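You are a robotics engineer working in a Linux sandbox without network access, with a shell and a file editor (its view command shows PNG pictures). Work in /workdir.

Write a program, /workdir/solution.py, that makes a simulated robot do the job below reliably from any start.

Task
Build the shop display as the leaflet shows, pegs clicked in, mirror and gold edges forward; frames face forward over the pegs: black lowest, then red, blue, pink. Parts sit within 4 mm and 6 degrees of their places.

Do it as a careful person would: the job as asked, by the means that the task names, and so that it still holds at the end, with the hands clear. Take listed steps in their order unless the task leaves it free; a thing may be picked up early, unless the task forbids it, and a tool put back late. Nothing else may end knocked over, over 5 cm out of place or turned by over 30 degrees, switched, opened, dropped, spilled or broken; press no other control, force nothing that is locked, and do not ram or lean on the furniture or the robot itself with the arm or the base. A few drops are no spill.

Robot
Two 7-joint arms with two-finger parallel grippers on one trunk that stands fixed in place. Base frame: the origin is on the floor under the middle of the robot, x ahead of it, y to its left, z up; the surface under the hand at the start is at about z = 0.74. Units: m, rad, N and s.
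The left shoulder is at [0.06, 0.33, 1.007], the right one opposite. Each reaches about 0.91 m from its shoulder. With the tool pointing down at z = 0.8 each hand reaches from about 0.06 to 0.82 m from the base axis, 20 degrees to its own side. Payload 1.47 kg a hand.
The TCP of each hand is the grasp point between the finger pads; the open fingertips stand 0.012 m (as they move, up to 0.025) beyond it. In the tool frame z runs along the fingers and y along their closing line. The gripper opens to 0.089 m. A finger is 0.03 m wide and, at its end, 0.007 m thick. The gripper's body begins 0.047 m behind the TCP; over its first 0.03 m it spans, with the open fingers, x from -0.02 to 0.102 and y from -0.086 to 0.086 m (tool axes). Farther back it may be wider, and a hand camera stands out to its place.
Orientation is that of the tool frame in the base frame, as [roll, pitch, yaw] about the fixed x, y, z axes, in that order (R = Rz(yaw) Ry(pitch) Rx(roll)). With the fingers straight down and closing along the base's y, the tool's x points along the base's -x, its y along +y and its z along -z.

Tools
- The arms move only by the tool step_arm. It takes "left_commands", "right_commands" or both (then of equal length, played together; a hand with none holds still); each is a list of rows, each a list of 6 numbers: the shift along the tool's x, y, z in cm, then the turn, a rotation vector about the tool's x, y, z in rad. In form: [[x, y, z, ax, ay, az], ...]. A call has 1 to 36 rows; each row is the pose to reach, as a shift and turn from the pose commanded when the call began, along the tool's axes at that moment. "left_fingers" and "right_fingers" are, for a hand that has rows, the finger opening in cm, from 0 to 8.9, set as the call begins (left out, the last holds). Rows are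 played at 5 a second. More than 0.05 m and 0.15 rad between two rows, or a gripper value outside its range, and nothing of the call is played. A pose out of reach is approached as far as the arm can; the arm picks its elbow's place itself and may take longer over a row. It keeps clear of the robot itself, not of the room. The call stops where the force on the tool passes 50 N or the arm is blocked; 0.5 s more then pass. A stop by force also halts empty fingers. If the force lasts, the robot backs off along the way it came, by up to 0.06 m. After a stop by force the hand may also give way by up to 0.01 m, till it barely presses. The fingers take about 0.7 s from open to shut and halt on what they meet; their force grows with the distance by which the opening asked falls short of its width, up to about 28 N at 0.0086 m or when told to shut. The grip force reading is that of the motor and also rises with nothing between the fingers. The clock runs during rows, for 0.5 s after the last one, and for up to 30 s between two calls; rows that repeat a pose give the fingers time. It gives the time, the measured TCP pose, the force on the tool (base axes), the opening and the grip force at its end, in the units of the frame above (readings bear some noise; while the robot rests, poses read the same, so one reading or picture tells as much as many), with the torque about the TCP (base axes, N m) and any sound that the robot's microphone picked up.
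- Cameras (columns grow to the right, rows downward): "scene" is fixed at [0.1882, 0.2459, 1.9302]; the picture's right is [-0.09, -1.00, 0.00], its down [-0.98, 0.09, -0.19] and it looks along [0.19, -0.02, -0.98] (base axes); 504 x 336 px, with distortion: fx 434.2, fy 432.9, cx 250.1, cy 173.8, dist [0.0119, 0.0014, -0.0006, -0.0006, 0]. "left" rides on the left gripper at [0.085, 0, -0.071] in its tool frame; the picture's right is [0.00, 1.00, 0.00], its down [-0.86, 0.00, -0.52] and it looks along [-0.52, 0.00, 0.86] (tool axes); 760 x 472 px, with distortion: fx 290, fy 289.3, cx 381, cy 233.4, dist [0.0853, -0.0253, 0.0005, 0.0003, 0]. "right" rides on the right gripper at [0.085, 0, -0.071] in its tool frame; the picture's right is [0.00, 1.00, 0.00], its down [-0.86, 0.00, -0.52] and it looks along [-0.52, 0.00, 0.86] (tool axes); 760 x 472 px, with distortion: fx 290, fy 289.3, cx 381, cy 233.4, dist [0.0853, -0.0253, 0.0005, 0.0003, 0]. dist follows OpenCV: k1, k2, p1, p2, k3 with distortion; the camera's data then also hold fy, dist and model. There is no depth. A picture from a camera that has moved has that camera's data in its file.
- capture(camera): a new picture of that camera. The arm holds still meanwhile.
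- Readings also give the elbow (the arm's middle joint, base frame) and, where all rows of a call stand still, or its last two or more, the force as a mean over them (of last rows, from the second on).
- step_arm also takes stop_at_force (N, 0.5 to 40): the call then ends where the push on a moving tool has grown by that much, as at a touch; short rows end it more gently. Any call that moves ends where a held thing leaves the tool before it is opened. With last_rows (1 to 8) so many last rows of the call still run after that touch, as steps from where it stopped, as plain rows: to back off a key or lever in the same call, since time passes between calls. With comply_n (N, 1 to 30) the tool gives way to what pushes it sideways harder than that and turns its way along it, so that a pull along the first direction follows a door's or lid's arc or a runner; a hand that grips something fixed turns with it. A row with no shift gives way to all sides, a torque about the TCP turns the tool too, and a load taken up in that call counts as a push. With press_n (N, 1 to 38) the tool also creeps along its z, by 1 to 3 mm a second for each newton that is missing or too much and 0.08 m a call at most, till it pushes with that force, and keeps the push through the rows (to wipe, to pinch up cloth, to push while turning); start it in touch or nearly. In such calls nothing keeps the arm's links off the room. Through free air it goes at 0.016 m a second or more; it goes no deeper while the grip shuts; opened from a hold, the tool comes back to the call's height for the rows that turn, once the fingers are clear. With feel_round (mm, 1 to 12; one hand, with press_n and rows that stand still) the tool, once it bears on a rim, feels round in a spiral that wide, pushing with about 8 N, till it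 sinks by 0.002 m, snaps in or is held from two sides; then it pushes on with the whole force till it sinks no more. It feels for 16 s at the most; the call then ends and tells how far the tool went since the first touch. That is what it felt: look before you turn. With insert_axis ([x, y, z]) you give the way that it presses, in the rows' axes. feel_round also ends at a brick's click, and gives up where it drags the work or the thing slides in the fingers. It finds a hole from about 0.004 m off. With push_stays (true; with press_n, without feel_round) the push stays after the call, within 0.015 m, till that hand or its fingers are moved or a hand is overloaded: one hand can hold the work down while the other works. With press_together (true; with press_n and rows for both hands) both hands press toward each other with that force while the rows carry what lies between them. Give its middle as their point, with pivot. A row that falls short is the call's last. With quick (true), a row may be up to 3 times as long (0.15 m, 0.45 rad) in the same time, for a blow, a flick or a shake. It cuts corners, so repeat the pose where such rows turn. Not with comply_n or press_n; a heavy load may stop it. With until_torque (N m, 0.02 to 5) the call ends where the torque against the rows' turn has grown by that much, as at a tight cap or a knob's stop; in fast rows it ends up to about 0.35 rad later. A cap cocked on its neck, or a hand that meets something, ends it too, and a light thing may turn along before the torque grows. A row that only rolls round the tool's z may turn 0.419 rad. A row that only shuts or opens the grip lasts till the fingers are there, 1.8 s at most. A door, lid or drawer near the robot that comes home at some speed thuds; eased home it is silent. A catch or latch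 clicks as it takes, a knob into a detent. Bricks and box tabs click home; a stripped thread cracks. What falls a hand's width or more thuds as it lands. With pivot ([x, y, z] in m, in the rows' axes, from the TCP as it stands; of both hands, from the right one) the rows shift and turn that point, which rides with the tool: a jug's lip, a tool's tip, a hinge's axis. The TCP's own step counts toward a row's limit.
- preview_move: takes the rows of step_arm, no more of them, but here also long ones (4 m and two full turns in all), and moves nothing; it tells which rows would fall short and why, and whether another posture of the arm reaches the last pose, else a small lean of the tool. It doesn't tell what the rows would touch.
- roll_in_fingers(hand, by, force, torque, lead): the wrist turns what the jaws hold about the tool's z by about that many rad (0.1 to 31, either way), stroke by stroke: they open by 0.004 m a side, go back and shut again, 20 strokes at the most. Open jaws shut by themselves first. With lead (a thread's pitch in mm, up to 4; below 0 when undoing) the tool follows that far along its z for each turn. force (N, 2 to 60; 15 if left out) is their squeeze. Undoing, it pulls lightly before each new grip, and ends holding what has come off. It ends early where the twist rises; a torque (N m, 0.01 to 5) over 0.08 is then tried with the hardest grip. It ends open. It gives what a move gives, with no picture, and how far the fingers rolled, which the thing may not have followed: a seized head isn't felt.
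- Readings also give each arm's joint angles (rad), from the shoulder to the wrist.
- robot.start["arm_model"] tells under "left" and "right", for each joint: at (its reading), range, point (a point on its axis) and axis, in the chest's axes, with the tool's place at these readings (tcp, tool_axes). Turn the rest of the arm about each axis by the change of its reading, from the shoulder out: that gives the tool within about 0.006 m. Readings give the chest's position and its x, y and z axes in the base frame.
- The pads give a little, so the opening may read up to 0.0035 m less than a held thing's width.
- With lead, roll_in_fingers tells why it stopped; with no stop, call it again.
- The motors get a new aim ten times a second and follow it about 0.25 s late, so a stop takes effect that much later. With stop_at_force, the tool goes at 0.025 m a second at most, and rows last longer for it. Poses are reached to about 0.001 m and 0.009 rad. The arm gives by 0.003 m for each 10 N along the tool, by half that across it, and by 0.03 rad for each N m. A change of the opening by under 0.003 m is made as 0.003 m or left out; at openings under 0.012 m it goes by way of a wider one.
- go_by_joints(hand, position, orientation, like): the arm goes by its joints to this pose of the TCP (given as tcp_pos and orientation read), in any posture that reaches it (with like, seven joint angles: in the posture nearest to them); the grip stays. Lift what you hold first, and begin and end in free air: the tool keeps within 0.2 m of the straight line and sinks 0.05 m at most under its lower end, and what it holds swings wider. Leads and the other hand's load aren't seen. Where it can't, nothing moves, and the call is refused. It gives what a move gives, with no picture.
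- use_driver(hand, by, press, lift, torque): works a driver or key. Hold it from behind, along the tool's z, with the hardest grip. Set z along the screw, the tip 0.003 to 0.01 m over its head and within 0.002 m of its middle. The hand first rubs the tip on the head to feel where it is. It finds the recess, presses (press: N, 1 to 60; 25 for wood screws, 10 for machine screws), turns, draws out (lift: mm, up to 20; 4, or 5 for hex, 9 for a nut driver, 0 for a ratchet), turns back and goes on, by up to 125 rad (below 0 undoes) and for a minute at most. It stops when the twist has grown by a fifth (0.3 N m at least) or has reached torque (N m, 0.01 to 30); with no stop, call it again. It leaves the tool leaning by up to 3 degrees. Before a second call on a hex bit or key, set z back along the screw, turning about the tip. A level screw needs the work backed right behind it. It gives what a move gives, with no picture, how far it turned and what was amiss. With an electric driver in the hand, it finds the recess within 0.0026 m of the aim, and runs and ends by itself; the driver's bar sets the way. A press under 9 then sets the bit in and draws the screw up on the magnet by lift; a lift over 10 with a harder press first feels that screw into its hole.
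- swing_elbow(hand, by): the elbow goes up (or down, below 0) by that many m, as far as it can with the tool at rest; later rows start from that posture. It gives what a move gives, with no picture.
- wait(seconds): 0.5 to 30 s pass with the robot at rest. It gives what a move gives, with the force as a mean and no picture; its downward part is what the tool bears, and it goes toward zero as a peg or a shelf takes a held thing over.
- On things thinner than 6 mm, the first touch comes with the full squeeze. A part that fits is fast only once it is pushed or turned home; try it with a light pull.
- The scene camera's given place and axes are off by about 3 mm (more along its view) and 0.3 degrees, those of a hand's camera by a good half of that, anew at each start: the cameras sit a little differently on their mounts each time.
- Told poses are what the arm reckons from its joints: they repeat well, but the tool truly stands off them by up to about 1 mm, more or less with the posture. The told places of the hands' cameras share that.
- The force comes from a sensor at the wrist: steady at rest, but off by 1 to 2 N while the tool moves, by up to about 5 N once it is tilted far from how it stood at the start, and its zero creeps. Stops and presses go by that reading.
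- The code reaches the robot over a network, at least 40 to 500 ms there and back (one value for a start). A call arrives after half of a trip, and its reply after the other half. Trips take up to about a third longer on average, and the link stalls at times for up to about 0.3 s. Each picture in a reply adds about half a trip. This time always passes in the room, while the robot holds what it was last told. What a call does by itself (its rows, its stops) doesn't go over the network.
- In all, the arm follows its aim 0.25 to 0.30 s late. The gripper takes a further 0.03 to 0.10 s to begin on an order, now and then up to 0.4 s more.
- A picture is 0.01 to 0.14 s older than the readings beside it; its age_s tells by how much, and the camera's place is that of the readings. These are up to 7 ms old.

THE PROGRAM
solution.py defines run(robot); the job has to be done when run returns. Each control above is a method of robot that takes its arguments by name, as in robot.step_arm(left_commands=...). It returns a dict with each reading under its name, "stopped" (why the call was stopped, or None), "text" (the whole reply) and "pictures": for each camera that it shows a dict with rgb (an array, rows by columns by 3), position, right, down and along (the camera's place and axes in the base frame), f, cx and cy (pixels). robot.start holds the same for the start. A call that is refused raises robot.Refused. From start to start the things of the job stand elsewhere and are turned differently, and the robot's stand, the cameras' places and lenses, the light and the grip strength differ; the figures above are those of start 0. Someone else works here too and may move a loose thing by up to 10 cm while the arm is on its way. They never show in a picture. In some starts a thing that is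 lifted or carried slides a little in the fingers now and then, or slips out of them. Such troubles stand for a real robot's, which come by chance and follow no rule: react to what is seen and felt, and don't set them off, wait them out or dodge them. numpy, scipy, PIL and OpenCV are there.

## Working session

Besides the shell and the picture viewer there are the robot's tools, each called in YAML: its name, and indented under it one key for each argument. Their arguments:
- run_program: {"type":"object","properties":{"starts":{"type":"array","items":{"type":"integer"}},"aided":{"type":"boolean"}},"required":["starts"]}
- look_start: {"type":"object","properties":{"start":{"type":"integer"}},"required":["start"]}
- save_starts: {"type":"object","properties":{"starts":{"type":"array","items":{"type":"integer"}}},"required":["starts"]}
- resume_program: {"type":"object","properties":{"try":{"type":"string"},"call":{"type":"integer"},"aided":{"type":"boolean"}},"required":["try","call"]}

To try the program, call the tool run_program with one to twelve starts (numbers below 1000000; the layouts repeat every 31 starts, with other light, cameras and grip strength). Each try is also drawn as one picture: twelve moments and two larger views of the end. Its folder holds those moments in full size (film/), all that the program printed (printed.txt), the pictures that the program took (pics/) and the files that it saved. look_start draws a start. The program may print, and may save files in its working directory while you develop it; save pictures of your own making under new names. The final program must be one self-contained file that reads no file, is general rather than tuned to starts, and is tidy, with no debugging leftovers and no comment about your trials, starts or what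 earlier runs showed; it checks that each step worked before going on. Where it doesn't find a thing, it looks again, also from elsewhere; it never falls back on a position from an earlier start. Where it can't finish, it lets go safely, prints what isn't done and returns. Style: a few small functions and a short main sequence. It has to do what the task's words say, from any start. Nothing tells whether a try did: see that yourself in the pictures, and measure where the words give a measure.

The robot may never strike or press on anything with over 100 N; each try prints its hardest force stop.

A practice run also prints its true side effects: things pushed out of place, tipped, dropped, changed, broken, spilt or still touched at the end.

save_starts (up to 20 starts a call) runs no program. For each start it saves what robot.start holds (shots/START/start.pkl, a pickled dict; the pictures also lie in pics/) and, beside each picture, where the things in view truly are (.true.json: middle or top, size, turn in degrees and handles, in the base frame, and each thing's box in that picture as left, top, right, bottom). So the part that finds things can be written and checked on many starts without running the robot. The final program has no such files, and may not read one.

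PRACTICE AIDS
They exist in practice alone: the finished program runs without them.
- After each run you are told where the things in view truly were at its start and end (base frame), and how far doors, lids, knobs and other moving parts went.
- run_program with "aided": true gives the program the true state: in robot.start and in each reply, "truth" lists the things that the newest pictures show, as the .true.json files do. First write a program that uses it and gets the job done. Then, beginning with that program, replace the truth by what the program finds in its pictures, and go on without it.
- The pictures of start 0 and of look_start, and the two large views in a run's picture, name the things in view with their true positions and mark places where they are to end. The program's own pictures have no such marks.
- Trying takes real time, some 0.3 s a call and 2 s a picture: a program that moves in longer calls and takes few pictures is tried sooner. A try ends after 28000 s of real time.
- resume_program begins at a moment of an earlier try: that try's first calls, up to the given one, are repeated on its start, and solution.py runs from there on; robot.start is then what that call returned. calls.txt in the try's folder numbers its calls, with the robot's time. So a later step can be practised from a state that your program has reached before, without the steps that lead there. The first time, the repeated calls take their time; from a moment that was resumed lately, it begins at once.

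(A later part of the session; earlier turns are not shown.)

```bash
cd /workdir && wc -l src/* && cat src/a_geometry.py src/b_vision.py
```

```text
  223 src/a_geometry.py
  309 src/b_vision.py
  285 src/c_arms.py
  167 src/d_parts.py
  271 src/e_bench.py
  192 src/f_plans.py
  248 src/g_skills.py
  147 src/h_run.py
 1842 total
"""Builds the shop display of the leaflet from the parts on the bench.

Every part, rack and gripper is a set of painted boxes. The same boxes serve to find a part in the
pictures, to measure its pose, and to keep the arms clear. Poses are 4 x 4 matrices; shapes are in mm.
"""
import contextlib
import functools
import itertools
import math
from dataclasses import dataclass, field, replace

import cv2
import numpy as np
from scipy.linalg import block_diag
from scipy.spatial.transform import Rotation

MM = 0.001
TABLE = 0.74
X, Y, Z = np.eye(3)
RANDOM = np.random.default_rng(0)


# ---------------------------------------------------------------- poses and boxes

def pose(at=(0, 0, 0), turn=(0, 0, 0)):
    at, turn = np.broadcast_arrays(np.array(at, float), np.array(turn, float))
    result = np.zeros(at.shape[:-1] + (4, 4))
    result[..., :3, :3] = Rotation.from_rotvec(turn.reshape(-1, 3).copy()).as_matrix().reshape(at.shape + (3,))
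    result[..., :3, 3], result[..., 3, 3] = at, 1
    return result


def pose_of(x, y, z, at):
    result = np.eye(4)
    result[:3] = np.transpose([x, y, z, at])
    return result


def turn_about(point, turn):
    return pose(point) @ pose(turn=turn) @ pose(-np.asarray(point))


def turn_of(poses):
    return Rotation.from_matrix(poses[..., :3, :3]).as_rotvec()


def place(poses, points):
    """Points of a body in the outer frame, for one pose or many."""
    if np.ndim(points) == 1:
        return poses[..., :3, :3] @ points + poses[..., :3, 3]
    return points @ poses[..., :3, :3].swapaxes(-1, -2) + poses[..., None, :3, 3]


def length(vectors):
    return np.linalg.norm(vectors, axis=-1)


def unit(vectors):
    return vectors / (length(vectors)[..., None] + 1e-12)


inverse = np.linalg.inv
BOX = np.dtype([('pose', float, (4, 4)), ('half', float, 3), ('paint', 'U8')])
SIGNS = np.array(list(itertools.product((-1, 1), repeat=3)))


def box(paint, *spans):
    """A box from its spans along x, y and z; a single number stands for a span about zero."""
    ends = np.array([span if np.ndim(span) else (-span, span) for span in spans]) * MM
    return np.array([(pose(ends.mean(1)), np.ptp(ends, axis=1) / 2, paint)], BOX)


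def wire(paint, points, deep, wide):
    """Bars from point to point, so deep along y and so wide across."""
    bars = []
    for a, b in zip(np.array(points[:-1]), np.array(points[1:])):
        along = unit(b - a)
        across = unit(np.cross(along, Y))
        bars.append((pose_of(along, np.cross(across, along), across, (a + b) / 2 * MM),
                     np.array([length(b - a), deep, wide]) / 2 * MM, paint))
    return np.array(bars, BOX)


def cylinder(paint, radius, span, sides=8):
    half = math.pi / sides
    slab = box(paint, radius * math.cos(half), radius * math.sin(half), span)
    return moved(slab, pose(turn=np.outer(np.arange(sides // 2) * 2 * half, Z))).ravel()


def moved(boxes, poses):
    placed = poses[..., None, :, :] @ boxes['pose']
    result = np.broadcast_to(boxes, placed.shape[:-2]).copy()
    result['pose'] = placed
    return result


def joined(groups):
    return np.concatenate([np.zeros(0, BOX), *groups])


def corners(boxes):
    return place(boxes['pose'], SIGNS * boxes['half'][..., None, :])


def cast(origin, rays, boxes):
    """For each ray: how far along it the first box is met, which box that is, and its normal there."""
    axes, half = boxes['pose'][:, :3, :3], boxes['half'].T[..., None].astype('f4')
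    start = np.einsum('mi,mij->jm', origin - boxes['pose'][:, :3, 3], axes)[..., None].astype('f4')
    ways = (axes.transpose(2, 0, 1) @ rays.T + 1e-9).astype('f4')
    middle, spread = -start / ways, half / np.abs(ways)
    enters, leaves = middle - spread, (middle + spread).min(0)
    enter = enters.max(0)
    enter[(enter > leaves) | (enter < 0)] = np.inf
    first, each = enter.argmin(0), np.arange(len(rays))
    normals = axes[first, :, enters[:, first, each].argmax(0)]
    return enter[first, each], first, -normals * np.sign((normals * rays).sum(1))[:, None]


def separation(a, b):
    """For pairs of boxes: the widest gap between them along any of their axes, or across two of them."""
    u, v = (np.ascontiguousarray(boxes['pose'][:, :3].transpose(2, 1, 0), 'f4') for boxes in (a, b))
    crossed = np.cross(u[:3, None], v[None, :3], axis=2).reshape(9, 3, -1)
    lines = np.concatenate([u[:3], v[:3], crossed])
    spans = np.concatenate([u[:3] * a['half'].T[:, None], v[:3] * b['half'].T[:, None], u[3:] - v[3:]], dtype='f4')
    along, sizes = np.abs(np.einsum('lin,sin->sln', lines, spans)), np.linalg.norm(lines, axis=1)
    return ((along[6] - along[:6].sum(0) - 1e-7) / (sizes + 1e-6)).max(0)


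def clearance(bodies, obstacles, enough=0.03):
    """For each row of boxes, its gap to the obstacles (below zero where they overlap)."""
    flat, gaps = bodies.ravel(), np.full(bodies.size, enough)
    points, radii = flat['pose'][:, :, 3].T.astype('f4', order='C'), length(flat['half']).astype('f4')
    near = [np.flatnonzero((np.abs(to_local @ points) - half).max(0) < radii + enough) for to_local, half in
            zip(inverse(obstacles['pose'])[:, :3].astype('f4'), obstacles['half'][..., None].astype('f4'))]
    own, other = np.concatenate([np.zeros(0, int), *near]), np.repeat(np.arange(len(near)), [len(each) for each in near])
    for first in range(0, len(own), 2000):
        pairs = slice(first, first + 2000)
        np.minimum.at(gaps, own[pairs], separation(flat[own[pairs]], obstacles[other[pairs]]))
    return gaps.reshape(bodies.shape).min(-1)


class Shape:
    """Boxes, with points along their edges that the pictures are compared with."""

    def __init__(self, *groups):
        self.boxes = joined(groups)
        self.corners = corners(self.boxes).reshape(-1, 3)
        self.centre = (self.corners.min(0) + self.corners.max(0)) / 2
        self.size = length(np.ptp(self.corners, axis=0))
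        edges = []
        for frame, half, paint in self.boxes:
            for axis in np.flatnonzero(half > 1.9 * MM):
                count = math.ceil(math.sqrt(half[axis] / self.size * 250))
                along = np.outer((np.arange(count) + 0.5) / count * 2 - 1, frame[:3, axis] * half[axis])
                for signs in SIGNS[SIGNS[:, axis] > 0] * (np.arange(3) != axis):
                    inward = -frame[:3, :3] @ (signs * np.minimum(half, self.size / 30))
                    edges += [(point, frame[:3, axis], frame[:3, :3] @ signs, inward, paint)
                              for point in place(frame, signs * half) + along]
        edges = np.array(edges, [(name, float, 3) for name in ('at', 'along', 'out', 'in')] + [('paint', 'U8')])
        local = place(inverse(self.boxes['pose']), edges['at'] + 0.2 * MM * edges['out'])
        self.edges = RANDOM.permutation(edges[~(np.abs(local) < self.boxes['half'][:, None]).all(2).any(0)])


# ---------------------------------------------------------------- the parts
# Axes as in the finished display: x to the viewer's right, y to the back, z up, from the middle of the foot.

def side_panel():
    treads = [box('navy', 2.5, (50 * k - 111, 50 * k - 61), (0, 34 + 28 * k)) for k in range(4)]
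    tabs = [box('navy', 2.5, (50 * k - 96, 50 * k - 76), (34 + 28 * k, 39 + 28 * k)) for k in range(4)]
    prongs = [box('navy', 2.5, span, (116, 150)) for span in ((89, 97.5), (102.5, 111))]
    return Shape(*treads, *tabs, box('navy', 2.5, (89, 111), (0, 116)), *prongs)


def spectacles(paint):
    angles = np.linspace(0, 2 * math.pi, 13)
    rim = np.c_[34.4 + 25.1 * np.cos(angles), -1.4 + 1.9 * np.cos(angles), 23.3 + 21.6 * np.sin(angles)]
    front = ((rim, 2.5), ([(0, -4.2, 34.8), (10, -3.1, 32.1)], 2.9), ([(57, 0.4, 31.4), (68, 3.6, 31.4)], 4.3))
    inner = [(-66, 6.2, 32.4), (15.9, 6.4, 32.3), (32, 6.6, 25.3), (55.7, 6.4, 2)]
    outer = [(66, 6.2, 32.4), (-15.7, 17.8, 32.3), (-31, 20.1, 25.3), (-54.6, 23.3, 2)]
    return Shape(*(wire(paint, np.multiply(points, (side, 1, 1)), 3.6, wide) for side in (-1, 1) for points, wide in front),
                 wire(paint, inner, 2, 3.8), wire(paint, outer, 2, 3.8))


PLINTH = Shape(box('wood', 98, 128, (0, 17.5)), box('shade', 50.3, (-118.3, -113.7), (17.5, 17.6)),
               *(box('shade', (x - 2.8, x + 2.8), (-102.3, 120.3), (17.5, 17.6)) for x in (-78, 78)),
               *(box('wood', span, 128, (17.5, 20)) for span in ((-98, -90), (90, 98))),
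               *(box('wood', 98, span, (17.5, 20)) for span in ((-128, -124), (124, 128))))
PANEL = side_panel()
SHELF = Shape(box('white', 90, (-20, 24), (0, 5)), box('gold', 90, (-24, -20), (0, 5)),
              box('shade', 2.7, (-13.7, -8.3), (-0.1, 5.1)),
              *(box('shade', (x - 2.9, x + 2.9), 10.4, (-0.1, 5.1)) for x in (-78, 78)))
PEG = Shape(cylinder('gold', 3, (0, 5)), cylinder('gold', 6.5, (5, 17), 12), cylinder('gold', 5, (16.8, 20.8)))
MIRROR = Shape(box('white', 90, 2, (0, 100)), box('white', 30, 2, (100, 112)), box('glass', 71, (-2.1, -2), (16, 94)))
HEADER = Shape(box('teal', 75, 6, (0, 40)))
PLATE = Shape(box('red', 50, 2, (0, 34)))
FRAMES = {paint: spectacles(paint) for paint in ('black', 'red', 'blue', 'pink')}

RAILS = Shape(*(box('grey', (x - 6, x + 6), 150, (0, 12)) for x in (-50, 50)))
PANEL_RACK = Shape(box('grey', 37, 120, (0, 17)))
MIRROR_RACK = Shape(box('grey', (-200, 100), (-87, 13), (0, 17)))
DISH = Shape(box('purple', 25, 25, (0, 15)))
CARTON = Shape(box('card', 80, 55, (0, 90)))
LEAFLET = Shape(moved(box('white', 212, (0, 4), (0, 300)), pose(turn=-0.496 * X)))


def tip_of(opening):
    """How far the fingertips stand beyond the TCP."""
    return -0.0305 + math.sqrt(0.055 ** 2 - (opening / 2 - 0.009) ** 2)


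def fingers(opening, pieces=((14.8, 7.5, 17.5, 0), (14.8, 8.5, 38, 17.5))):
    """Pairs of boxes, each so wide, so thick from the pad outward, and from so far to so far behind the tip."""
    tip, pad = tip_of(opening) / MM, opening / 2 / MM
    return joined(box('black', wide, sorted((side * pad, side * (pad + thick))), (tip - far, tip - near))
                  for wide, thick, far, near in pieces for side in (-1, 1))


def gripper(opening):
    """Fingers, knuckles, body and camera in the tool frame."""
    knuckles = (7.5, 55 - 0.11 * opening / MM, 107, 62)
    return joined([fingers(opening, ((14.8, 7.5, 38, 0), (10, 15, 38, 12), (15, 23, 54, 38), (15, 33, 72, 54), knuckles)),
                   box('white', (-22, 28), 52, (-85, -47)), box('white', (-55, 38), 50, (-160, -85)),
                   box('black', (28, 105), 17, (-110, -58))])


# ---------------------------------------------------------------- seeing

ANY = (-9, -9, 369, 369)
PAINTS = {  # Ranges of hue (degrees), saturation and brightness: from, wholly from, wholly to, to.
    'table': [((125, 140, 158, 167), (0.15, 0.27, 0.6, 0.7), (0.15, 0.25, 2, 2))],
    'teal': [((161, 170, 190, 198), (0.2, 0.33, 2, 2), (0.06, 0.14, 2, 2)),
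             ((152, 160, 190, 198), (0.56, 0.68, 2, 2), (0.06, 0.14, 2, 2))],
    'navy': [((180, 200, 242, 255), (0.1, 0.2, 2, 2), (0.02, 0.08, 0.68, 0.8))],
    'blue': [((175, 212, 245, 258), (0.28, 0.45, 2, 2), (0.12, 0.22, 2, 2))],
    'red': [((-16, -8, 12, 26), (0.25, 0.52, 2, 2), (0.15, 0.28, 2, 2))],
    'pink': [((-40, -25, 8, 25), (0.06, 0.17, 0.42, 0.55), (0.36, 0.52, 2, 2))],
    'gold': [((36, 42, 65, 95), (0.28, 0.45, 2, 2), (0.14, 0.26, 2, 2)),
             ((28, 36, 105, 122), (0.5, 0.62, 2, 2), (0.05, 0.1, 0.33, 0.45))],
    'wood': [((18, 25, 41, 48), (0.2, 0.3, 0.8, 2), (0.12, 0.3, 2, 2))],
    'card': [((18, 25, 56, 66), (0.25, 0.36, 2, 2), (0.12, 0.24, 2, 2))],
    'purple': [((250, 265, 300, 315), (0.25, 0.4, 2, 2), (0.06, 0.14, 2, 2))],
    'white': [(ANY, (-1, -1, 0.17, 0.27), (0.5, 0.72, 2, 2))],
    'grey': [(ANY, (-1, -1, 0.16, 0.28), (-1, -1, 0.7, 0.85))],
    'black': [(ANY, (-1, -1, 0.36, 0.52), (-1, -1, 0.17, 0.42))],
    'shade': [(ANY, (-1, -1, 2, 2), (-1, -1, 0.35, 0.7))],
    'glass': [(ANY, (-1, -1, 2, 2), (-1, -1, 0.5, 0.7))]}


class View:
    """A picture freed of its distortion, with the pose of its camera and the robot's boxes at that time."""

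    def __init__(self, picture, camera, robot_boxes, gain):
        self.camera, self.robot_boxes, self.gain, self.known = camera, robot_boxes, gain, {}
        self.focal, self.middle = np.array([picture['f'], picture['fy']]), np.array([picture['cx'], picture['cy']]) - 0.5
        self.lens = np.r_[np.c_[np.diag(self.focal), self.middle], [Z]]
        whole = np.dstack([picture['rgb'], np.full(picture['rgb'].shape[:2], 255)]).astype(np.uint8)
        flat = cv2.undistort(whole, self.lens, np.array(picture['dist'], float))
        self.rgb, self.valid = cv2.GaussianBlur(flat[..., :3], (0, 0), 0.5), (flat[..., 3] == 255).astype(np.uint8)
        self.hsv = cv2.cvtColor(self.rgb, cv2.COLOR_RGB2HSV_FULL)

    def project(self, points):
        local = (points - self.camera[:3, 3]) @ self.camera[:3, :3]
        return local[..., :2] / np.maximum(local[..., 2:], 0.005) * self.focal + self.middle, local[..., 2]

    def rays(self, pixels):
        return np.c_[(pixels - self.middle) / self.focal, np.ones(len(pixels))] @ self.camera[:3, :3].T

    def likeness(self, paint):
        """How much each pixel looks like this paint, from 0 to 255."""
        if paint not in self.known:
            level, ramp, layers = np.arange(256) / 256, (0, 255, 255, 0), []
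            for hue, saturation, brightness in PAINTS[paint]:
                table = np.dstack([np.interp((level * 360 - hue[0]) % 360 + hue[0] + 1e-6, hue, ramp),
                                   np.interp(level, saturation, ramp), np.interp(level * self.gain, brightness, ramp)])
                h, s, v = cv2.split(cv2.LUT(self.hsv, table.astype(np.uint8)))
                layers.append(np.minimum(np.minimum(h, s), v))
            self.known[paint] = np.max(layers, 0) * self.valid
        return self.known[paint]

    def cover(self, boxes):
        mask = np.zeros_like(self.valid)
        for pixels, depth in zip(*self.project(corners(boxes))):
            if depth.max() > 0.005:
                cv2.fillConvexPoly(mask, cv2.convexHull(np.rint(pixels).astype(np.int32)), 1)
        return grown(mask, 2)

    def evidence(self, paints, others):
        """Likeness to each paint, without the pixels that the robot and other things account for."""
        told = np.maximum(self.cover(self.robot_boxes) * 255, grown(255 - grown(255 - self.likeness('black'), 9), 9) * ('black' in paints))
        for paint in set(others['paint']):
            told = np.maximum(told, self.cover(others[others['paint'] == paint]) * self.likeness(paint))
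        return np.array([cv2.subtract(self.likeness(paint), grown(told, 1)) for paint in paints])


def grown(image, pixels):
    return cv2.dilate(image, np.ones((2 * pixels + 1,) * 2, np.uint8))


def sample(image, pixels):
    return cv2.remap(image, pixels.astype('f4'), None, cv2.INTER_LINEAR) if len(pixels) else np.zeros(pixels.shape[:2])


@dataclass
class Play:
    """How far a thing may be off: within a plane (shift, turn) and out of it (lift, tilt)."""
    shift: float
    turn: float
    lift: float = 1 * MM
    tilt: float = 0.004
    normal: np.ndarray = field(default_factory=Z.copy)

    def spread(self):
        along, zero = np.outer(self.normal, self.normal), np.zeros((3, 3))
        across = np.eye(3) - along
        return np.block([[self.shift * across + self.lift * along, zero], [zero, self.turn * along + self.tilt * across]])


def nudged(poses, pivot, steps):
    centre = place(poses, pivot)
    return pose(centre + steps[..., :3], steps[..., 3:]) @ pose(-centre) @ poses


class Search:
    """Finds poses that put a shape's paints inside its edges, and not outside them."""

    def __init__(self, shape, views, others):
        edges = shape.edges[shape.edges['paint'] != 'glass'][:200]
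        paints, self.paint = np.unique(edges['paint'], return_inverse=True)
        self.shape, self.views = shape, views
        self.points = np.stack([edges['at'] + edges['in'], edges['at'] + edges['out'] * max(2.5 * MM, shape.size / 40)], 1)
        self.sharp = [view.evidence(paints, others) for view in views]
        self.soft = [np.array([cv2.blur(layer, (5, 5)) for layer in layers]) for layers in self.sharp]

    def score(self, poses, images, count):
        points = self.points[:count].reshape(-1, 3)
        points, total = np.c_[points, np.ones(len(points))].T.astype('f4'), 0
        weights = np.tile(np.float32([1, -0.7]), points.shape[1] // 2)
        for view, layers in zip(self.views, images):
            rows = (view.lens @ inverse(view.camera)[:3] @ poses).astype('f4').swapaxes(0, 1)
            u, v, depth = rows @ points
            depth = np.maximum(depth, 0.005)
            v = np.clip(v / depth, 0, layers.shape[1] - 1) + np.repeat(self.paint[:count], 2).astype('f4') * layers.shape[1]
            total = total + cv2.remap(np.concatenate(layers), u / depth, v, cv2.INTER_NEAREST) @ weights
        return total

    def guesses(self, resting, inside):
        """Poses like the resting ones, turned anyhow, with a point of the shape on a pixel of its paint."""
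        main, count = np.bincount(self.paint).argmax(), 24000 // len(self.views)
        found = [resting[:1]]
        for view, layers in zip(self.views, self.sharp):
            pixels = np.argwhere(layers[main] > 100)[:, ::-1]
            if len(pixels):
                poses = pose(turn=np.outer(RANDOM.uniform(0, 2 * math.pi, count), Z)) @ RANDOM.choice(resting, count)
                own = place(poses, RANDOM.choice(self.points[self.paint == main, :1], count))[:, 0]
                rays, eye = view.rays(RANDOM.choice(pixels, count)), view.camera[:3, 3]
                poses[:, :3, 3] += eye + rays * ((own[:, 2] - eye[2]) / np.minimum(rays[:, 2], -0.01))[:, None] - own
                found.append(poses[inside(place(poses, self.shape.centre))])
        return np.concatenate(found)

    def distinct(self, poses, scores, count):
        """The best poses, leaving out those that are nearly the same as a better one."""
        marks, left, picked = place(poses, self.points[:12, 0]), np.argsort(-scores), []
        while len(left) and len(picked) < count:
            picked.append(left[0])
            left = left[length(marks[left] - marks[left[0]]).max(1) > max(5 * MM, self.shape.size / 25)]
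        return poses[picked]

    def climb(self, poses, play, keep):
        """The best poses reached from these by ever smaller random steps, best first."""
        poses = poses[np.argsort(-self.score(poses, self.soft, 24))[:2500]]
        poses = self.distinct(poses, self.score(poses, self.soft, 80), keep)
        for stage in range(10):
            steps = RANDOM.normal(size=(len(poses), 24 + 4 * stage, 6)) @ play.spread() * 0.72 ** stage
            steps *= RANDOM.random(steps.shape[:2])[..., None] * (np.arange(steps.shape[1]) > 0)[:, None]
            tries = nudged(poses[:, None], self.shape.centre, steps)
            scores = self.score(tries.reshape(-1, 4, 4), self.soft if stage < 6 else self.sharp, 80 + 13 * stage)
            scores = scores.reshape(len(poses), -1)
            poses = self.distinct(tries[np.arange(len(poses)), scores.argmax(1)], scores.max(1), max(3, len(poses) * 0.72))
        return poses


class Outline:
    """The edges of a shape that show in a view, and what lies on their two sides."""

    def __init__(self, view, shape, where, others):
        edges = shape.edges[:800]
        pixels, depth = view.project(place(where, edges['at']))
        along, out = (view.project(place(where, edges['at'] + 1e-4 * edges[way]))[0] - pixels for way in ('along', 'out'))
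        normals = unit(along[:, ::-1] * (1, -1))
        normals *= np.where((normals * out).sum(1) < 0, -1, 1)[:, None]
        keep = (depth > 0.03) & (length(along) * depth > 0.006)
        keep &= sample(view.valid, pixels[:, None] + normals[:, None] * [[-4], [4]]).min(1) > 0
        others = joined([others, view.robot_boxes])
        spots = view.project(corners(others))[0]
        near = (spots.max(1) > pixels.min(0) - 2).all(1) & (spots.min(1) < pixels.max(0) + 2).all(1)
        boxes, eye = joined([moved(shape.boxes, where), others[near]]), view.camera[:3, 3]
        keep[keep] = cast(eye, view.rays(pixels[keep]), boxes)[0] > depth[keep] - 0.8 * MM
        pixels, normals, depth = pixels[keep], normals[keep], depth[keep]
        paint, own, upness, hidden = [], [], [], False
        for side in (-1.2, 1.2):
            far, which, normal = cast(eye, view.rays(pixels + side * normals), boxes)
            paint.append(np.where(np.isinf(far), 'table', boxes['paint'][which]))
            own.append(np.isfinite(far) & (which < len(shape.boxes)))
            upness.append(np.where(np.isinf(far), 1, normal[:, 2]))
            hidden = hidden | (~own[-1] & (far < depth - 2 * MM))
        same, step = paint[0] == paint[1], upness[0] - upness[1]
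        shows = own[0] & ~hidden & (~same | (np.abs(step) > 0.6))
        self.view, self.at, self.normals = view, edges['at'][keep][shows], normals[shows]
        self.inner, self.outer = paint[0][shows], np.where(own[1], paint[1], '')[shows]
        self.crease = (same * np.sign(step))[shows, None]

    def measure(self, where, reach):
        """For each edge point: the pixel where the edge is seen, and how clearly."""
        view, offsets = self.view, np.arange(-2 * reach - 3, 2 * reach + 4) / 2
        pixels = view.project(place(where, self.at))[0]
        lines = pixels[:, None] + self.normals[:, None] * offsets[:, None]
        colours = sample(view.rgb, lines).astype(float)
        slope = length(colours[:, 4:-2] - colours[:, 2:-4])
        darkens = np.sign(colours[:, :-6].sum(2) - colours[:, 6:].sum(2))
        fits = np.zeros_like(slope)
        for paint in set(self.inner) | set(self.outer) - {''}:
            like = sample(view.likeness(paint), lines) / 255
            before, after = like[:, :-6], like[:, 6:]
            inner = np.where(self.crease, (darkens == self.crease) * np.minimum(before, after) * 0.6, before - after)
            fits = np.maximum(fits, (self.inner == paint)[:, None] * inner)
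            fits = np.maximum(fits, (self.outer == paint)[:, None] * (self.crease == 0) * (after - before))
        offsets = offsets[3:-3]
        best = (np.sqrt(slope) * fits * np.exp(-(offsets / reach) ** 2)).argmax(1)
        centre, each = offsets[best], np.arange(len(best))
        for _ in range(3):
            weights = slope ** 2 * np.exp(-(offsets - centre[:, None]) ** 2 / 1.5) + 1e-9
            centre = weights @ offsets / weights.sum(1)
        clear = np.minimum(1, 2.5 * fits[each, best]) * np.clip(slope[each, best] / 6 - 0.5, 0, 1)
        return pixels + self.normals * centre[:, None], clear

    def errors(self, where, seen, pivot):
        """How far the seen edges are from the shape's, and how that changes with a small step of the shape."""
        view, points = self.view, place(where, self.at)
        pixels, depth = view.project(points)
        by_shift = np.c_[self.normals * view.focal, -(self.normals * (pixels - view.middle)).sum(1)] / depth[:, None]
        by_shift = by_shift @ view.camera[:3, :3].T
        return ((seen - pixels) * self.normals).sum(1), np.c_[by_shift, np.cross(points - place(where, pivot), by_shift)]


@dataclass
class Fit:
    pose: np.ndarray
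    matched: float = 0.0
    expected: int = 0

    @property
    def share(self):
        return self.matched / (self.expected + 4)

    @property
    def worth(self):
        return self.share * self.matched


def fit(shape, views, others, start, play, guess=None, pivot=None):
    """Lays the shape's edges on those in the views, keeping within the play about the guess.

    Blur moves all edges in or out a little. That swell is found along with the pose, lest it be taken for distance.
    """
    where, guess, swell = start, start if guess is None else guess, 0
    pivot, stiffness = shape.centre if pivot is None else pivot, block_diag(inverse(play.spread() @ play.spread()), 1 / 0.4 ** 2)
    for stage, reach in enumerate((7, 4, 3, 3)):
        if stage % 2 == 0:
            outlines = [o for o in (Outline(view, shape, where, others) for view in views) if len(o.at) > 3]
        if not outlines:
            return Fit(start)
        seen, clear = zip(*(o.measure(where, reach) for o in outlines))
        clear = np.concatenate(clear)
        for scale in np.geomspace(reach * 0.7, reach * 0.3, 4):
            errors, slopes = map(np.concatenate, zip(*(o.errors(where, s, pivot) for o, s in zip(outlines, seen))))
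            errors, slopes = errors - swell, np.c_[slopes, np.ones(len(slopes))]
            weights = clear / (1 + (errors / scale) ** 2) ** 2
            weights *= 1.5 * min(1, 60 / (weights.sum() + 1e-9))
            off = np.r_[place(where, pivot) - place(guess, pivot), turn_of(where @ inverse(guess)), swell]
            step = np.linalg.solve(slopes.T * weights @ slopes + stiffness, slopes.T @ (weights * errors) - stiffness @ off)
            where, swell = nudged(where, pivot, step[:6]), np.clip(swell + step[6], -1, 1)
    return Fit(where, (clear * np.exp(-(errors / 1.5) ** 2)).sum(), len(clear))


def calibrated(mount, views, opening):
    """The camera's true pose on its hand, from where the open fingers show in views taken in the tool frame."""
    shape, play = Shape(fingers(opening)), Play(1.8 * MM, 0.002, 1.8 * MM, 0.002)
    found = Fit(np.eye(4))
    for _ in range(2):
        found = fit(shape, views, gripper(opening)[4:10], found.pose, play, np.eye(4), mount[:3, 3])
    return inverse(found.pose) @ mount if found.share > 0.5 else mount


def best_fit(shape, views, others, starts, play):
    return max((fit(shape, views, others, start, play) for start in starts), key=lambda found: found.worth)


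def turned_round(shape, where):
    """The pose that is most easily taken for this one."""
    return where @ turn_about(shape.centre, math.pi * (X if shape is PEG else Z))


def refit(shape, views, others, starts, play, roam):
    """The fit at the first of these poses, unless one within the roaming play of any of them is clearly better."""
    near = fit(shape, views, others, starts[0], play)
    steps = RANDOM.normal(size=(300, len(starts), 6)) @ roam.spread()
    poses = Search(shape, views, others).climb(nudged(np.array(starts), shape.centre, steps).reshape(-1, 4, 4), roam, 12)
    far = best_fit(shape, views, others, poses[:2], play)
    return far if far.worth > 1.15 * near.worth + 0.5 else near


def find(shape, views, others, resting, play, inside):
    """Looks for a shape wherever its centre is inside, in poses like the resting ones."""
    search = Search(shape, views, others)
    poses = search.climb(search.guesses(resting, inside), replace(play, shift=shape.size / 4, turn=0.6), 48)
    return best_fit(shape, views, others, [*poses[:3], turned_round(shape, poses[0])], play)


def bench_outline(views):
    """The corners of the green top, from where the views show it."""
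    xs, ys = np.meshgrid(np.arange(0.1, 1.2, 0.005), np.arange(-0.7, 1.1, 0.005))
    cells = np.dstack([xs, ys, np.full_like(xs, TABLE)])
    green = np.any([sample(view.likeness('table') * (view.hsv[..., 1] > 80), view.project(cells)[0]) > 128 for view in views], 0)
    pieces = cv2.connectedComponents(cv2.erode(green.astype(np.uint8), np.ones((3, 3), np.uint8)))[1]
    largest = np.bincount(pieces[pieces > 0]).argmax()
    return cv2.convexHull(cells[pieces == largest][:, :2].astype('f4'))[:, 0]


def within(outline, points):
    """How far the points lie inside a convex outline."""
    inward = unit((np.roll(outline, -1, 0) - outline)[:, ::-1] * (-1, 1))
    return (points[..., :2] @ inward.T - (outline * inward).sum(1)).min(-1)
```

```bash
cd /workdir && cat src/c_arms.py
```

```text
# ---------------------------------------------------------------- the arms

CURVE = np.array([[math.comb(5, k) * t ** k * (1 - t) ** (5 - k) for k in range(6)] for t in np.linspace(0, 1, 49)])


class Trouble(Exception):
    """A step has not worked."""


class NoWay(Trouble):
    """A hand can't get to a pose."""


class Chain:
    """The joints of one arm: where they put the tool, and which angles reach a pose."""
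    EASY = np.array([1.1, -0.3, -0.7, 2.0, 0, 1.3, 0])
    PULL = np.array([0, 0.15, 0.08, 0, 0.05, 0, 0])

    def __init__(self, model, chest):
        self.zero = np.array(model['at'])
        self.points, self.axes = place(chest, np.array(model['point'])), unit(model['axis'] @ chest[:3, :3].T)
        self.tool = chest @ pose(model['tcp'], turn_of(np.transpose(model['tool_axes'])))
        self.low, self.high = np.transpose(model['range']) + [[0.15], [-0.15]]
        self.low[3] = 0.5
        self.twists = np.zeros((7, 1, 4, 4))
        self.twists[:, 0, :3] = np.dstack([np.cross(np.eye(3), self.axes[:, None]), np.cross(self.points, self.axes)])

    def forward(self, joints):
        """The tool's pose, and a point and the axis of each joint."""
        angles = (joints - self.zero).T[..., None, None]
        turns = np.eye(4) + np.sin(angles) * self.twists + (1 - np.cos(angles)) * (self.twists @ self.twists)
        frames = np.stack(list(itertools.accumulate(turns, np.matmul)), 1)
        points, axes = (np.einsum('njab,jb->nja', frames[..., :3, :3], v) for v in (self.points, self.axes))
        return frames[:, -1] @ self.tool, points + frames[..., :3, 3], axes

    def solve(self, tools, near=None):
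        """Angles with the elbow up, and whether they reach each pose with room left in all joints."""
        joints = np.broadcast_to(self.EASY if near is None else near, (len(tools), 7)).copy()
        for stage in range(24):
            now, points, axes = self.forward(joints)
            errors = np.c_[(tools - now)[:, :3, 3], 0.3 * (tools - now)[:, :3, 2]]
            slopes = np.dstack([np.cross(axes, now[:, None, :3, 3] - points), 0.3 * np.cross(axes, now[:, None, :3, 2])])
            drift = self.PULL * (self.EASY - joints) * (near is None and stage < 16)
            left = errors[..., None] - slopes.swapaxes(1, 2) @ drift[..., None]
            steps = (slopes @ np.linalg.solve(slopes.swapaxes(1, 2) @ slopes + 4e-4 * np.eye(6), left))[..., 0] + drift
            steps /= np.maximum(1, np.abs(steps).max(1, keepdims=True) / 0.5)
            joints = np.clip(joints + steps, self.low, self.high)
        roll = np.arctan2((np.cross(now[:, :3, 0], tools[:, :3, 0]) * axes[:, 6]).sum(1), (now * tools)[:, :3, 0].sum(1))
        joints[:, 6] = (joints[:, 6] + roll + math.pi) % (2 * math.pi) - math.pi
        return joints, (length(errors) < 1.5 * MM) & (np.abs(joints[:, 6]) < self.high[6])

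    def track(self, joints, tools):
        """The angles that the robot gets to along a path, as it turns its joints by the least amounts."""
        trail = []
        for tool in tools:
            for _ in range(3):
                (now,), (points,), (axes,) = self.forward(joints[None])
                slopes = np.c_[np.cross(axes, now[:3, 3] - points), axes]
                error = np.r_[(tool - now)[:3, 3], turn_of(tool @ inverse(now))]
                joints = joints + slopes @ np.linalg.solve(slopes.T @ slopes + 1e-5 * np.eye(6), error)
            trail.append(joints)
        return np.array(trail)

    def overrun(self, trail):
        """How much nearer to the ends of their ranges the joints come than is safe, or than they were at first."""
        beyond = np.maximum(self.low - trail, trail - self.high) - 0.05
        return np.maximum(0, beyond - np.maximum(0, beyond[0] + 0.02)).max()

    def links(self, joints, first=1):
        """Cubes along the arm from the elbow to the gripper, or from the upper arm on."""
        tools, points, _ = self.forward(joints)
        forearm = np.linspace(points[:, 3], points[:, 4], 5)
        centres = np.stack([points[:, [1, 3]].mean(1), *forearm, place(tools, -0.25 * Z), place(tools, -0.19 * Z)], 1)
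        cubes = np.tile(joined(box('white', half, half, half) for half in (60, 65, 60, 55, 50, 52, 45, 40)), (len(joints), 1))
        cubes['pose'][..., :3, 3] = centres
        return cubes[:, first:]


def strain(joints, bend=0.5):
    """A cost for a nearly stretched arm, and for a wrist that is less bent than this or near the end of its turn."""
    return np.maximum(0, np.c_[1 - joints[:, 3], bend - joints[:, 5], np.abs(joints[:, 6]) - 2.5]) @ (4, 3 * bend, 3)


def straight(start, end, step):
    turn = turn_of(inverse(start) @ end)
    count = math.ceil(max(length((end - start)[:3, 3]) / step, length(turn) / min(0.12, 4 * step), 1))
    shares = np.linspace(0, 1, count + 1)[1:, None]
    return pose(shares * (end - start)[:3, 3]) @ start @ pose(turn=shares * turn)


def offset(a, b, point=np.zeros(3)):
    """How far a point of a body lies apart in two poses, and the angle between them."""
    return length(place(a, point) - place(b, point)), length(turn_of(inverse(a) @ b))


class Arm:
    """One arm with its gripper and camera. Rows count from the commanded pose, which is kept as its aim."""
    GIVE = np.array([0.2, 0.2, 0.45]) * MM  # For each newton along the tool's axes.

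    def __init__(self, robot, side):
        self.robot, self.side, self.sign = robot, side, 1 if side == 'left' else -1
        start, picture = robot.start, robot.start['pictures'][side]
        self.chain = Chain(start['arm_model'][side], pose_of(*start['chest axes'], start['chest position']))
        self.read(start)
        self.aim, self.idle, self.gain, self.held, self.grip, self.clicks = self.pose, self.load, 1, None, None, 0
        self.mount = inverse(self.pose) @ pose_of(*(picture[key] for key in ('right', 'down', 'along', 'position')))

    def read(self, reply):
        at, angles, joints, self.width, force, moment = (reply[f'{self.side}_{name}'] for name in (
            'tcp_pos', 'orientation', 'joint angles', 'gripper_width', 'force', 'moment'))
        self.pose = pose(at, Rotation.from_euler('xyz', angles).as_rotvec())
        self.joints, self.load = np.array(joints), np.array([force, moment])

    def rest(self):
        """Where the hand waits: out of the way or, with a load, high over the bench. Its wrist turns no more than need be."""
        tool = pointing_down(0.45, 0.36 * self.sign, 1.2) if self.held else pointing_down(0.3, 0.62 * self.sign, 1.12)
        return self.chain.forward(np.c_[self.chain.solve(tool[None])[0][:, :6], np.clip(self.joints[6], -2.4, 2.4)])[0][0]

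    def parked(self):
        return offset(self.aim, self.rest())[0] < 0.02

    def hand(self):
        """The gripper and what it holds, in the tool frame."""
        load = [moved(self.held.kind.shape.boxes, self.grip)] if self.held else []
        return joined([gripper(self.width), *load])

    def bodies(self, joints):
        return np.hstack([moved(self.hand(), self.chain.forward(joints)[0]), self.chain.links(joints)])

    def boxes(self):
        return joined([moved(self.hand(), self.pose), self.chain.links(self.joints[None], 0)[0]])

    def astray(self):
        """How far the arm has worked itself from the posture that its moves are planned with; too far from 1 on."""
        elbows = self.chain.forward(np.r_[self.chain.solve(self.aim[None])[0], [self.joints]])[1][:, 3]
        return max(length(elbows[0] - elbows[1]) / 0.13, np.abs(self.joints[[0, 2]]).max() - 1.2)

    def straighten(self, obstacles):
        """Goes back to the planned posture with the hand where it is, if there is room for that."""
        (joints,), (reached,) = self.chain.solve(self.aim[None])
        if reached and clearance(self.bodies(np.linspace(self.joints, joints, 12)), obstacles, 0.07).min() > 0.06:
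            angles = Rotation.from_matrix(self.aim[:3, :3]).as_euler('xyz').tolist()
            with contextlib.suppress(self.robot.Refused):
                self.heed(self.robot.go_by_joints(hand=self.side, position=self.aim[:3, 3].tolist(), orientation=angles, like=joints.tolist()))
                self.settle()

    def play(self, poses, opening=None, **options):
        """Goes through the poses, and tells whether it was stopped short."""
        if opening is not None:
            options[f'{self.side}_fingers'] = 100 * np.clip(opening, 0, 0.089)
        for rows in np.array_split(poses, math.ceil(len(poses) / 36)):
            steps = inverse(self.aim) @ rows
            options[f'{self.side}_commands'] = np.c_[100 * steps[:, :3, 3], turn_of(steps)].tolist()
            try:
                reply = self.robot.step_arm(**options)
            except self.robot.Refused as refusal:
                raise NoWay(f'the {self.side} arm refused: {refusal}') from None
            self.read(reply)
            stopped, nearest = reply['stopped'] or 'out of reach' in reply['text'], rows[offset(rows, self.pose)[0].argmin()]
            on_line = pose((self.pose - nearest)[:3, 3]) @ nearest
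            self.aim = on_line if "row's line" in reply['text'] else self.pose if stopped else rows[-1]
            self.heed(reply)
            if stopped:
                return True
        return False

    def heed(self, reply):
        """Counts clicks and keeps up with the held thing. Raises Trouble if that has slipped out."""
        self.clicks += 'snap' in reply['text']
        self.read(self.robot.wait(seconds=1) if 'left the tool' in reply['text'] else reply)
        if self.held:
            thing, thing.pose = self.held, self.pose @ self.grip
            if self.width < 1.5 * MM:
                self.held, thing.fallen, thing.lost, thing.pose = None, True, True, lowered(thing)
                raise Trouble(f'the {thing.kind.name} slipped out of the fingers')

    def settle(self):
        """In free air: takes the load as idle, and the measured pose as the aim where the two have come apart."""
        apart, angle = offset(self.pose, self.aim)
        self.idle = self.load
        self.aim = self.pose if angle > 0.012 else pose((self.pose - self.aim)[:3, 3] * (apart > 2 * MM)) @ self.aim

    def through(self, goals, step):
        return np.concatenate([straight(a, b, step) for a, b in zip([self.aim, *goals], goals)])

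    def shift(self, by, step=0.015):
        self.play(self.through([pose(by) @ self.aim], step))

    def creep(self, goals, step, force):
        """Goes slowly from goal to goal, counting from the measured pose, and tells whether it has met that force."""
        return self.play(self.through(goals @ inverse(self.pose) @ self.aim, step), stop_at_force=force)

    def follow(self, path, opening):
        """Goes along a route and tells whether it got to the end. If it didn't, it goes back a little the way it came."""
        path = np.r_[self.through(path[:1], 0.04), path[1:]]
        trail, stopped = np.r_[[self.aim], path], self.play(path, opening)
        if stopped:
            done = sum(offset(trail, self.pose) * np.array([[1], [0.3]])).argmin()
            self.play(self.through(trail[max(done - 1, 0)::-1][:4], 0.045))
        self.settle()
        return not stopped

    def set_fingers(self, opening):
        self.play(np.array([self.aim] * 2), opening)

    def bear(self, force, rounds=4):
        """Presses down with a force, and with none sideways, until that is reached or something clicks."""
        clicks, axes = self.clicks, self.aim[:3, :3]
        for _ in range(rounds):
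            excess = (self.load - self.idle)[0] - force * Z
            if length(excess) > 1.5 + 0.05 * force and self.clicks == clicks:
                self.shift(axes @ (self.GIVE * (excess @ axes)), 0.003)

    def feel_round(self, force):
        """Presses down and feels round for the opening."""
        if not self.play(np.array([self.aim] * 5), press_n=force, feel_round=3, insert_axis=(-self.aim[2, :3]).tolist()):
            self.bear(2)
            self.aim = self.pose

    def route(self, goal, obstacles):
        """Poses along a curve to the goal that keeps clear of the obstacles and within the joints' ranges, or None.

        Ever higher arches are tried first. Then the best of them is bent at random, with less and less room demanded.
        """
        last, reached = self.chain.solve(goal[None])
        ends, ends_at = np.r_[[self.joints], last], np.array([self.aim, goal])
        guides, near, room = ends_at[[0, 0, 1, 1]], ends[[0, 0, 1, 1]], clearance(self.bodies(ends), obstacles)[:, None] - 2 * MM

        def lack(joints, ease):
            path = self.chain.forward(joints)[0]
            away = np.array([sum(offset(path, end) * np.array([[1], [0.1]])) for end in ends_at])
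            wanted = np.minimum(0.02 * ease, (room + 0.15 * ease * away).min(0))
            return np.maximum(0, wanted - clearance(self.bodies(joints), obstacles)).sum(), away.min(0)

        heights = guides[:, 2, 3] - guides[:, 2, 3].min()
        arches = [np.outer(np.maximum(0, rise - heights), Z) for rise in (0, 0.03, 0.06, 0.1, 0.15, 0.2, 0.27)]
        least, best, checks = math.inf, None, 0
        for ease in np.linspace(1, 0.3, 150) if reached[0] else ():
            shifts = arches.pop(0) if arches else best + RANDOM.normal(size=(4, 3)) * 0.05 * (RANDOM.random((4, 1)) < 0.6)
            joints = CURVE @ np.r_[ends[:1], np.c_[self.chain.solve(pose(shifts) @ guides, near)[0][:, :6], near[:, 6]], ends[1:]]
            short, away = lack(joints, ease)
            if not short and checks < 25:
                path, checks = np.r_[self.paced(joints, away), goal[None]], checks + 1
                real = self.chain.track(self.joints, path)
                short = lack(real, 0.6 * ease)[0] + self.chain.overrun(real)
                if not short:
                    return path
            if short / ease < least:
                least, best = short / ease, shifts
        return None

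    def paced(self, joints, away):
        """Poses along a path, as far apart as rows may be, but closer near its ends."""
        path = self.chain.forward(joints)[0]
        rows = (offset(path[:-1], path[1:]) / np.array([[0.044], [0.13]])).max(0)
        rows = np.r_[0, np.cumsum(rows * (1 + 1.5 * np.exp(-away[1:] / 0.03)))]
        marks = np.linspace(0, rows[-1], math.ceil(rows[-1]) + 2)[1:]
        return self.chain.forward(np.transpose([np.interp(marks, rows, angles) for angles in joints.T]))[0]

    def picture(self):
        return self.robot.capture(camera=self.side)['pictures'][self.side]

    def view(self, picture, tool, in_the_way=()):
        return View(picture, tool @ self.mount, joined([moved(gripper(self.width)[:-1], tool), *in_the_way]), self.gain)

    def calibrate(self, pictures):
        """Takes the camera's brightness from the green top and its true mount from the open fingers."""
        red, green, blue = np.concatenate([picture['rgb'][::4, ::4].reshape(-1, 3) for picture in pictures]).T.astype(float)
        self.gain = (160 / np.percentile(green[(green > 1.35 * red) & (green > 1.05 * blue) & (green > 50)], 75)) ** 0.8
        self.mount = calibrated(self.mount, [View(picture, self.mount, joined([]), self.gain) for picture in pictures], self.width)


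def raised(where, height):
    return pose(height * Z) @ where


def lowered(thing):
    """The pose of a thing if it went straight down to the bench."""
    return raised(thing.pose, TABLE - corners(thing.boxes())[..., 2].min())


def pointing_down(x, y, z, outward=0):
    return pose((x, y, z), -outward * Y) @ pose(turn=math.pi * X)
```

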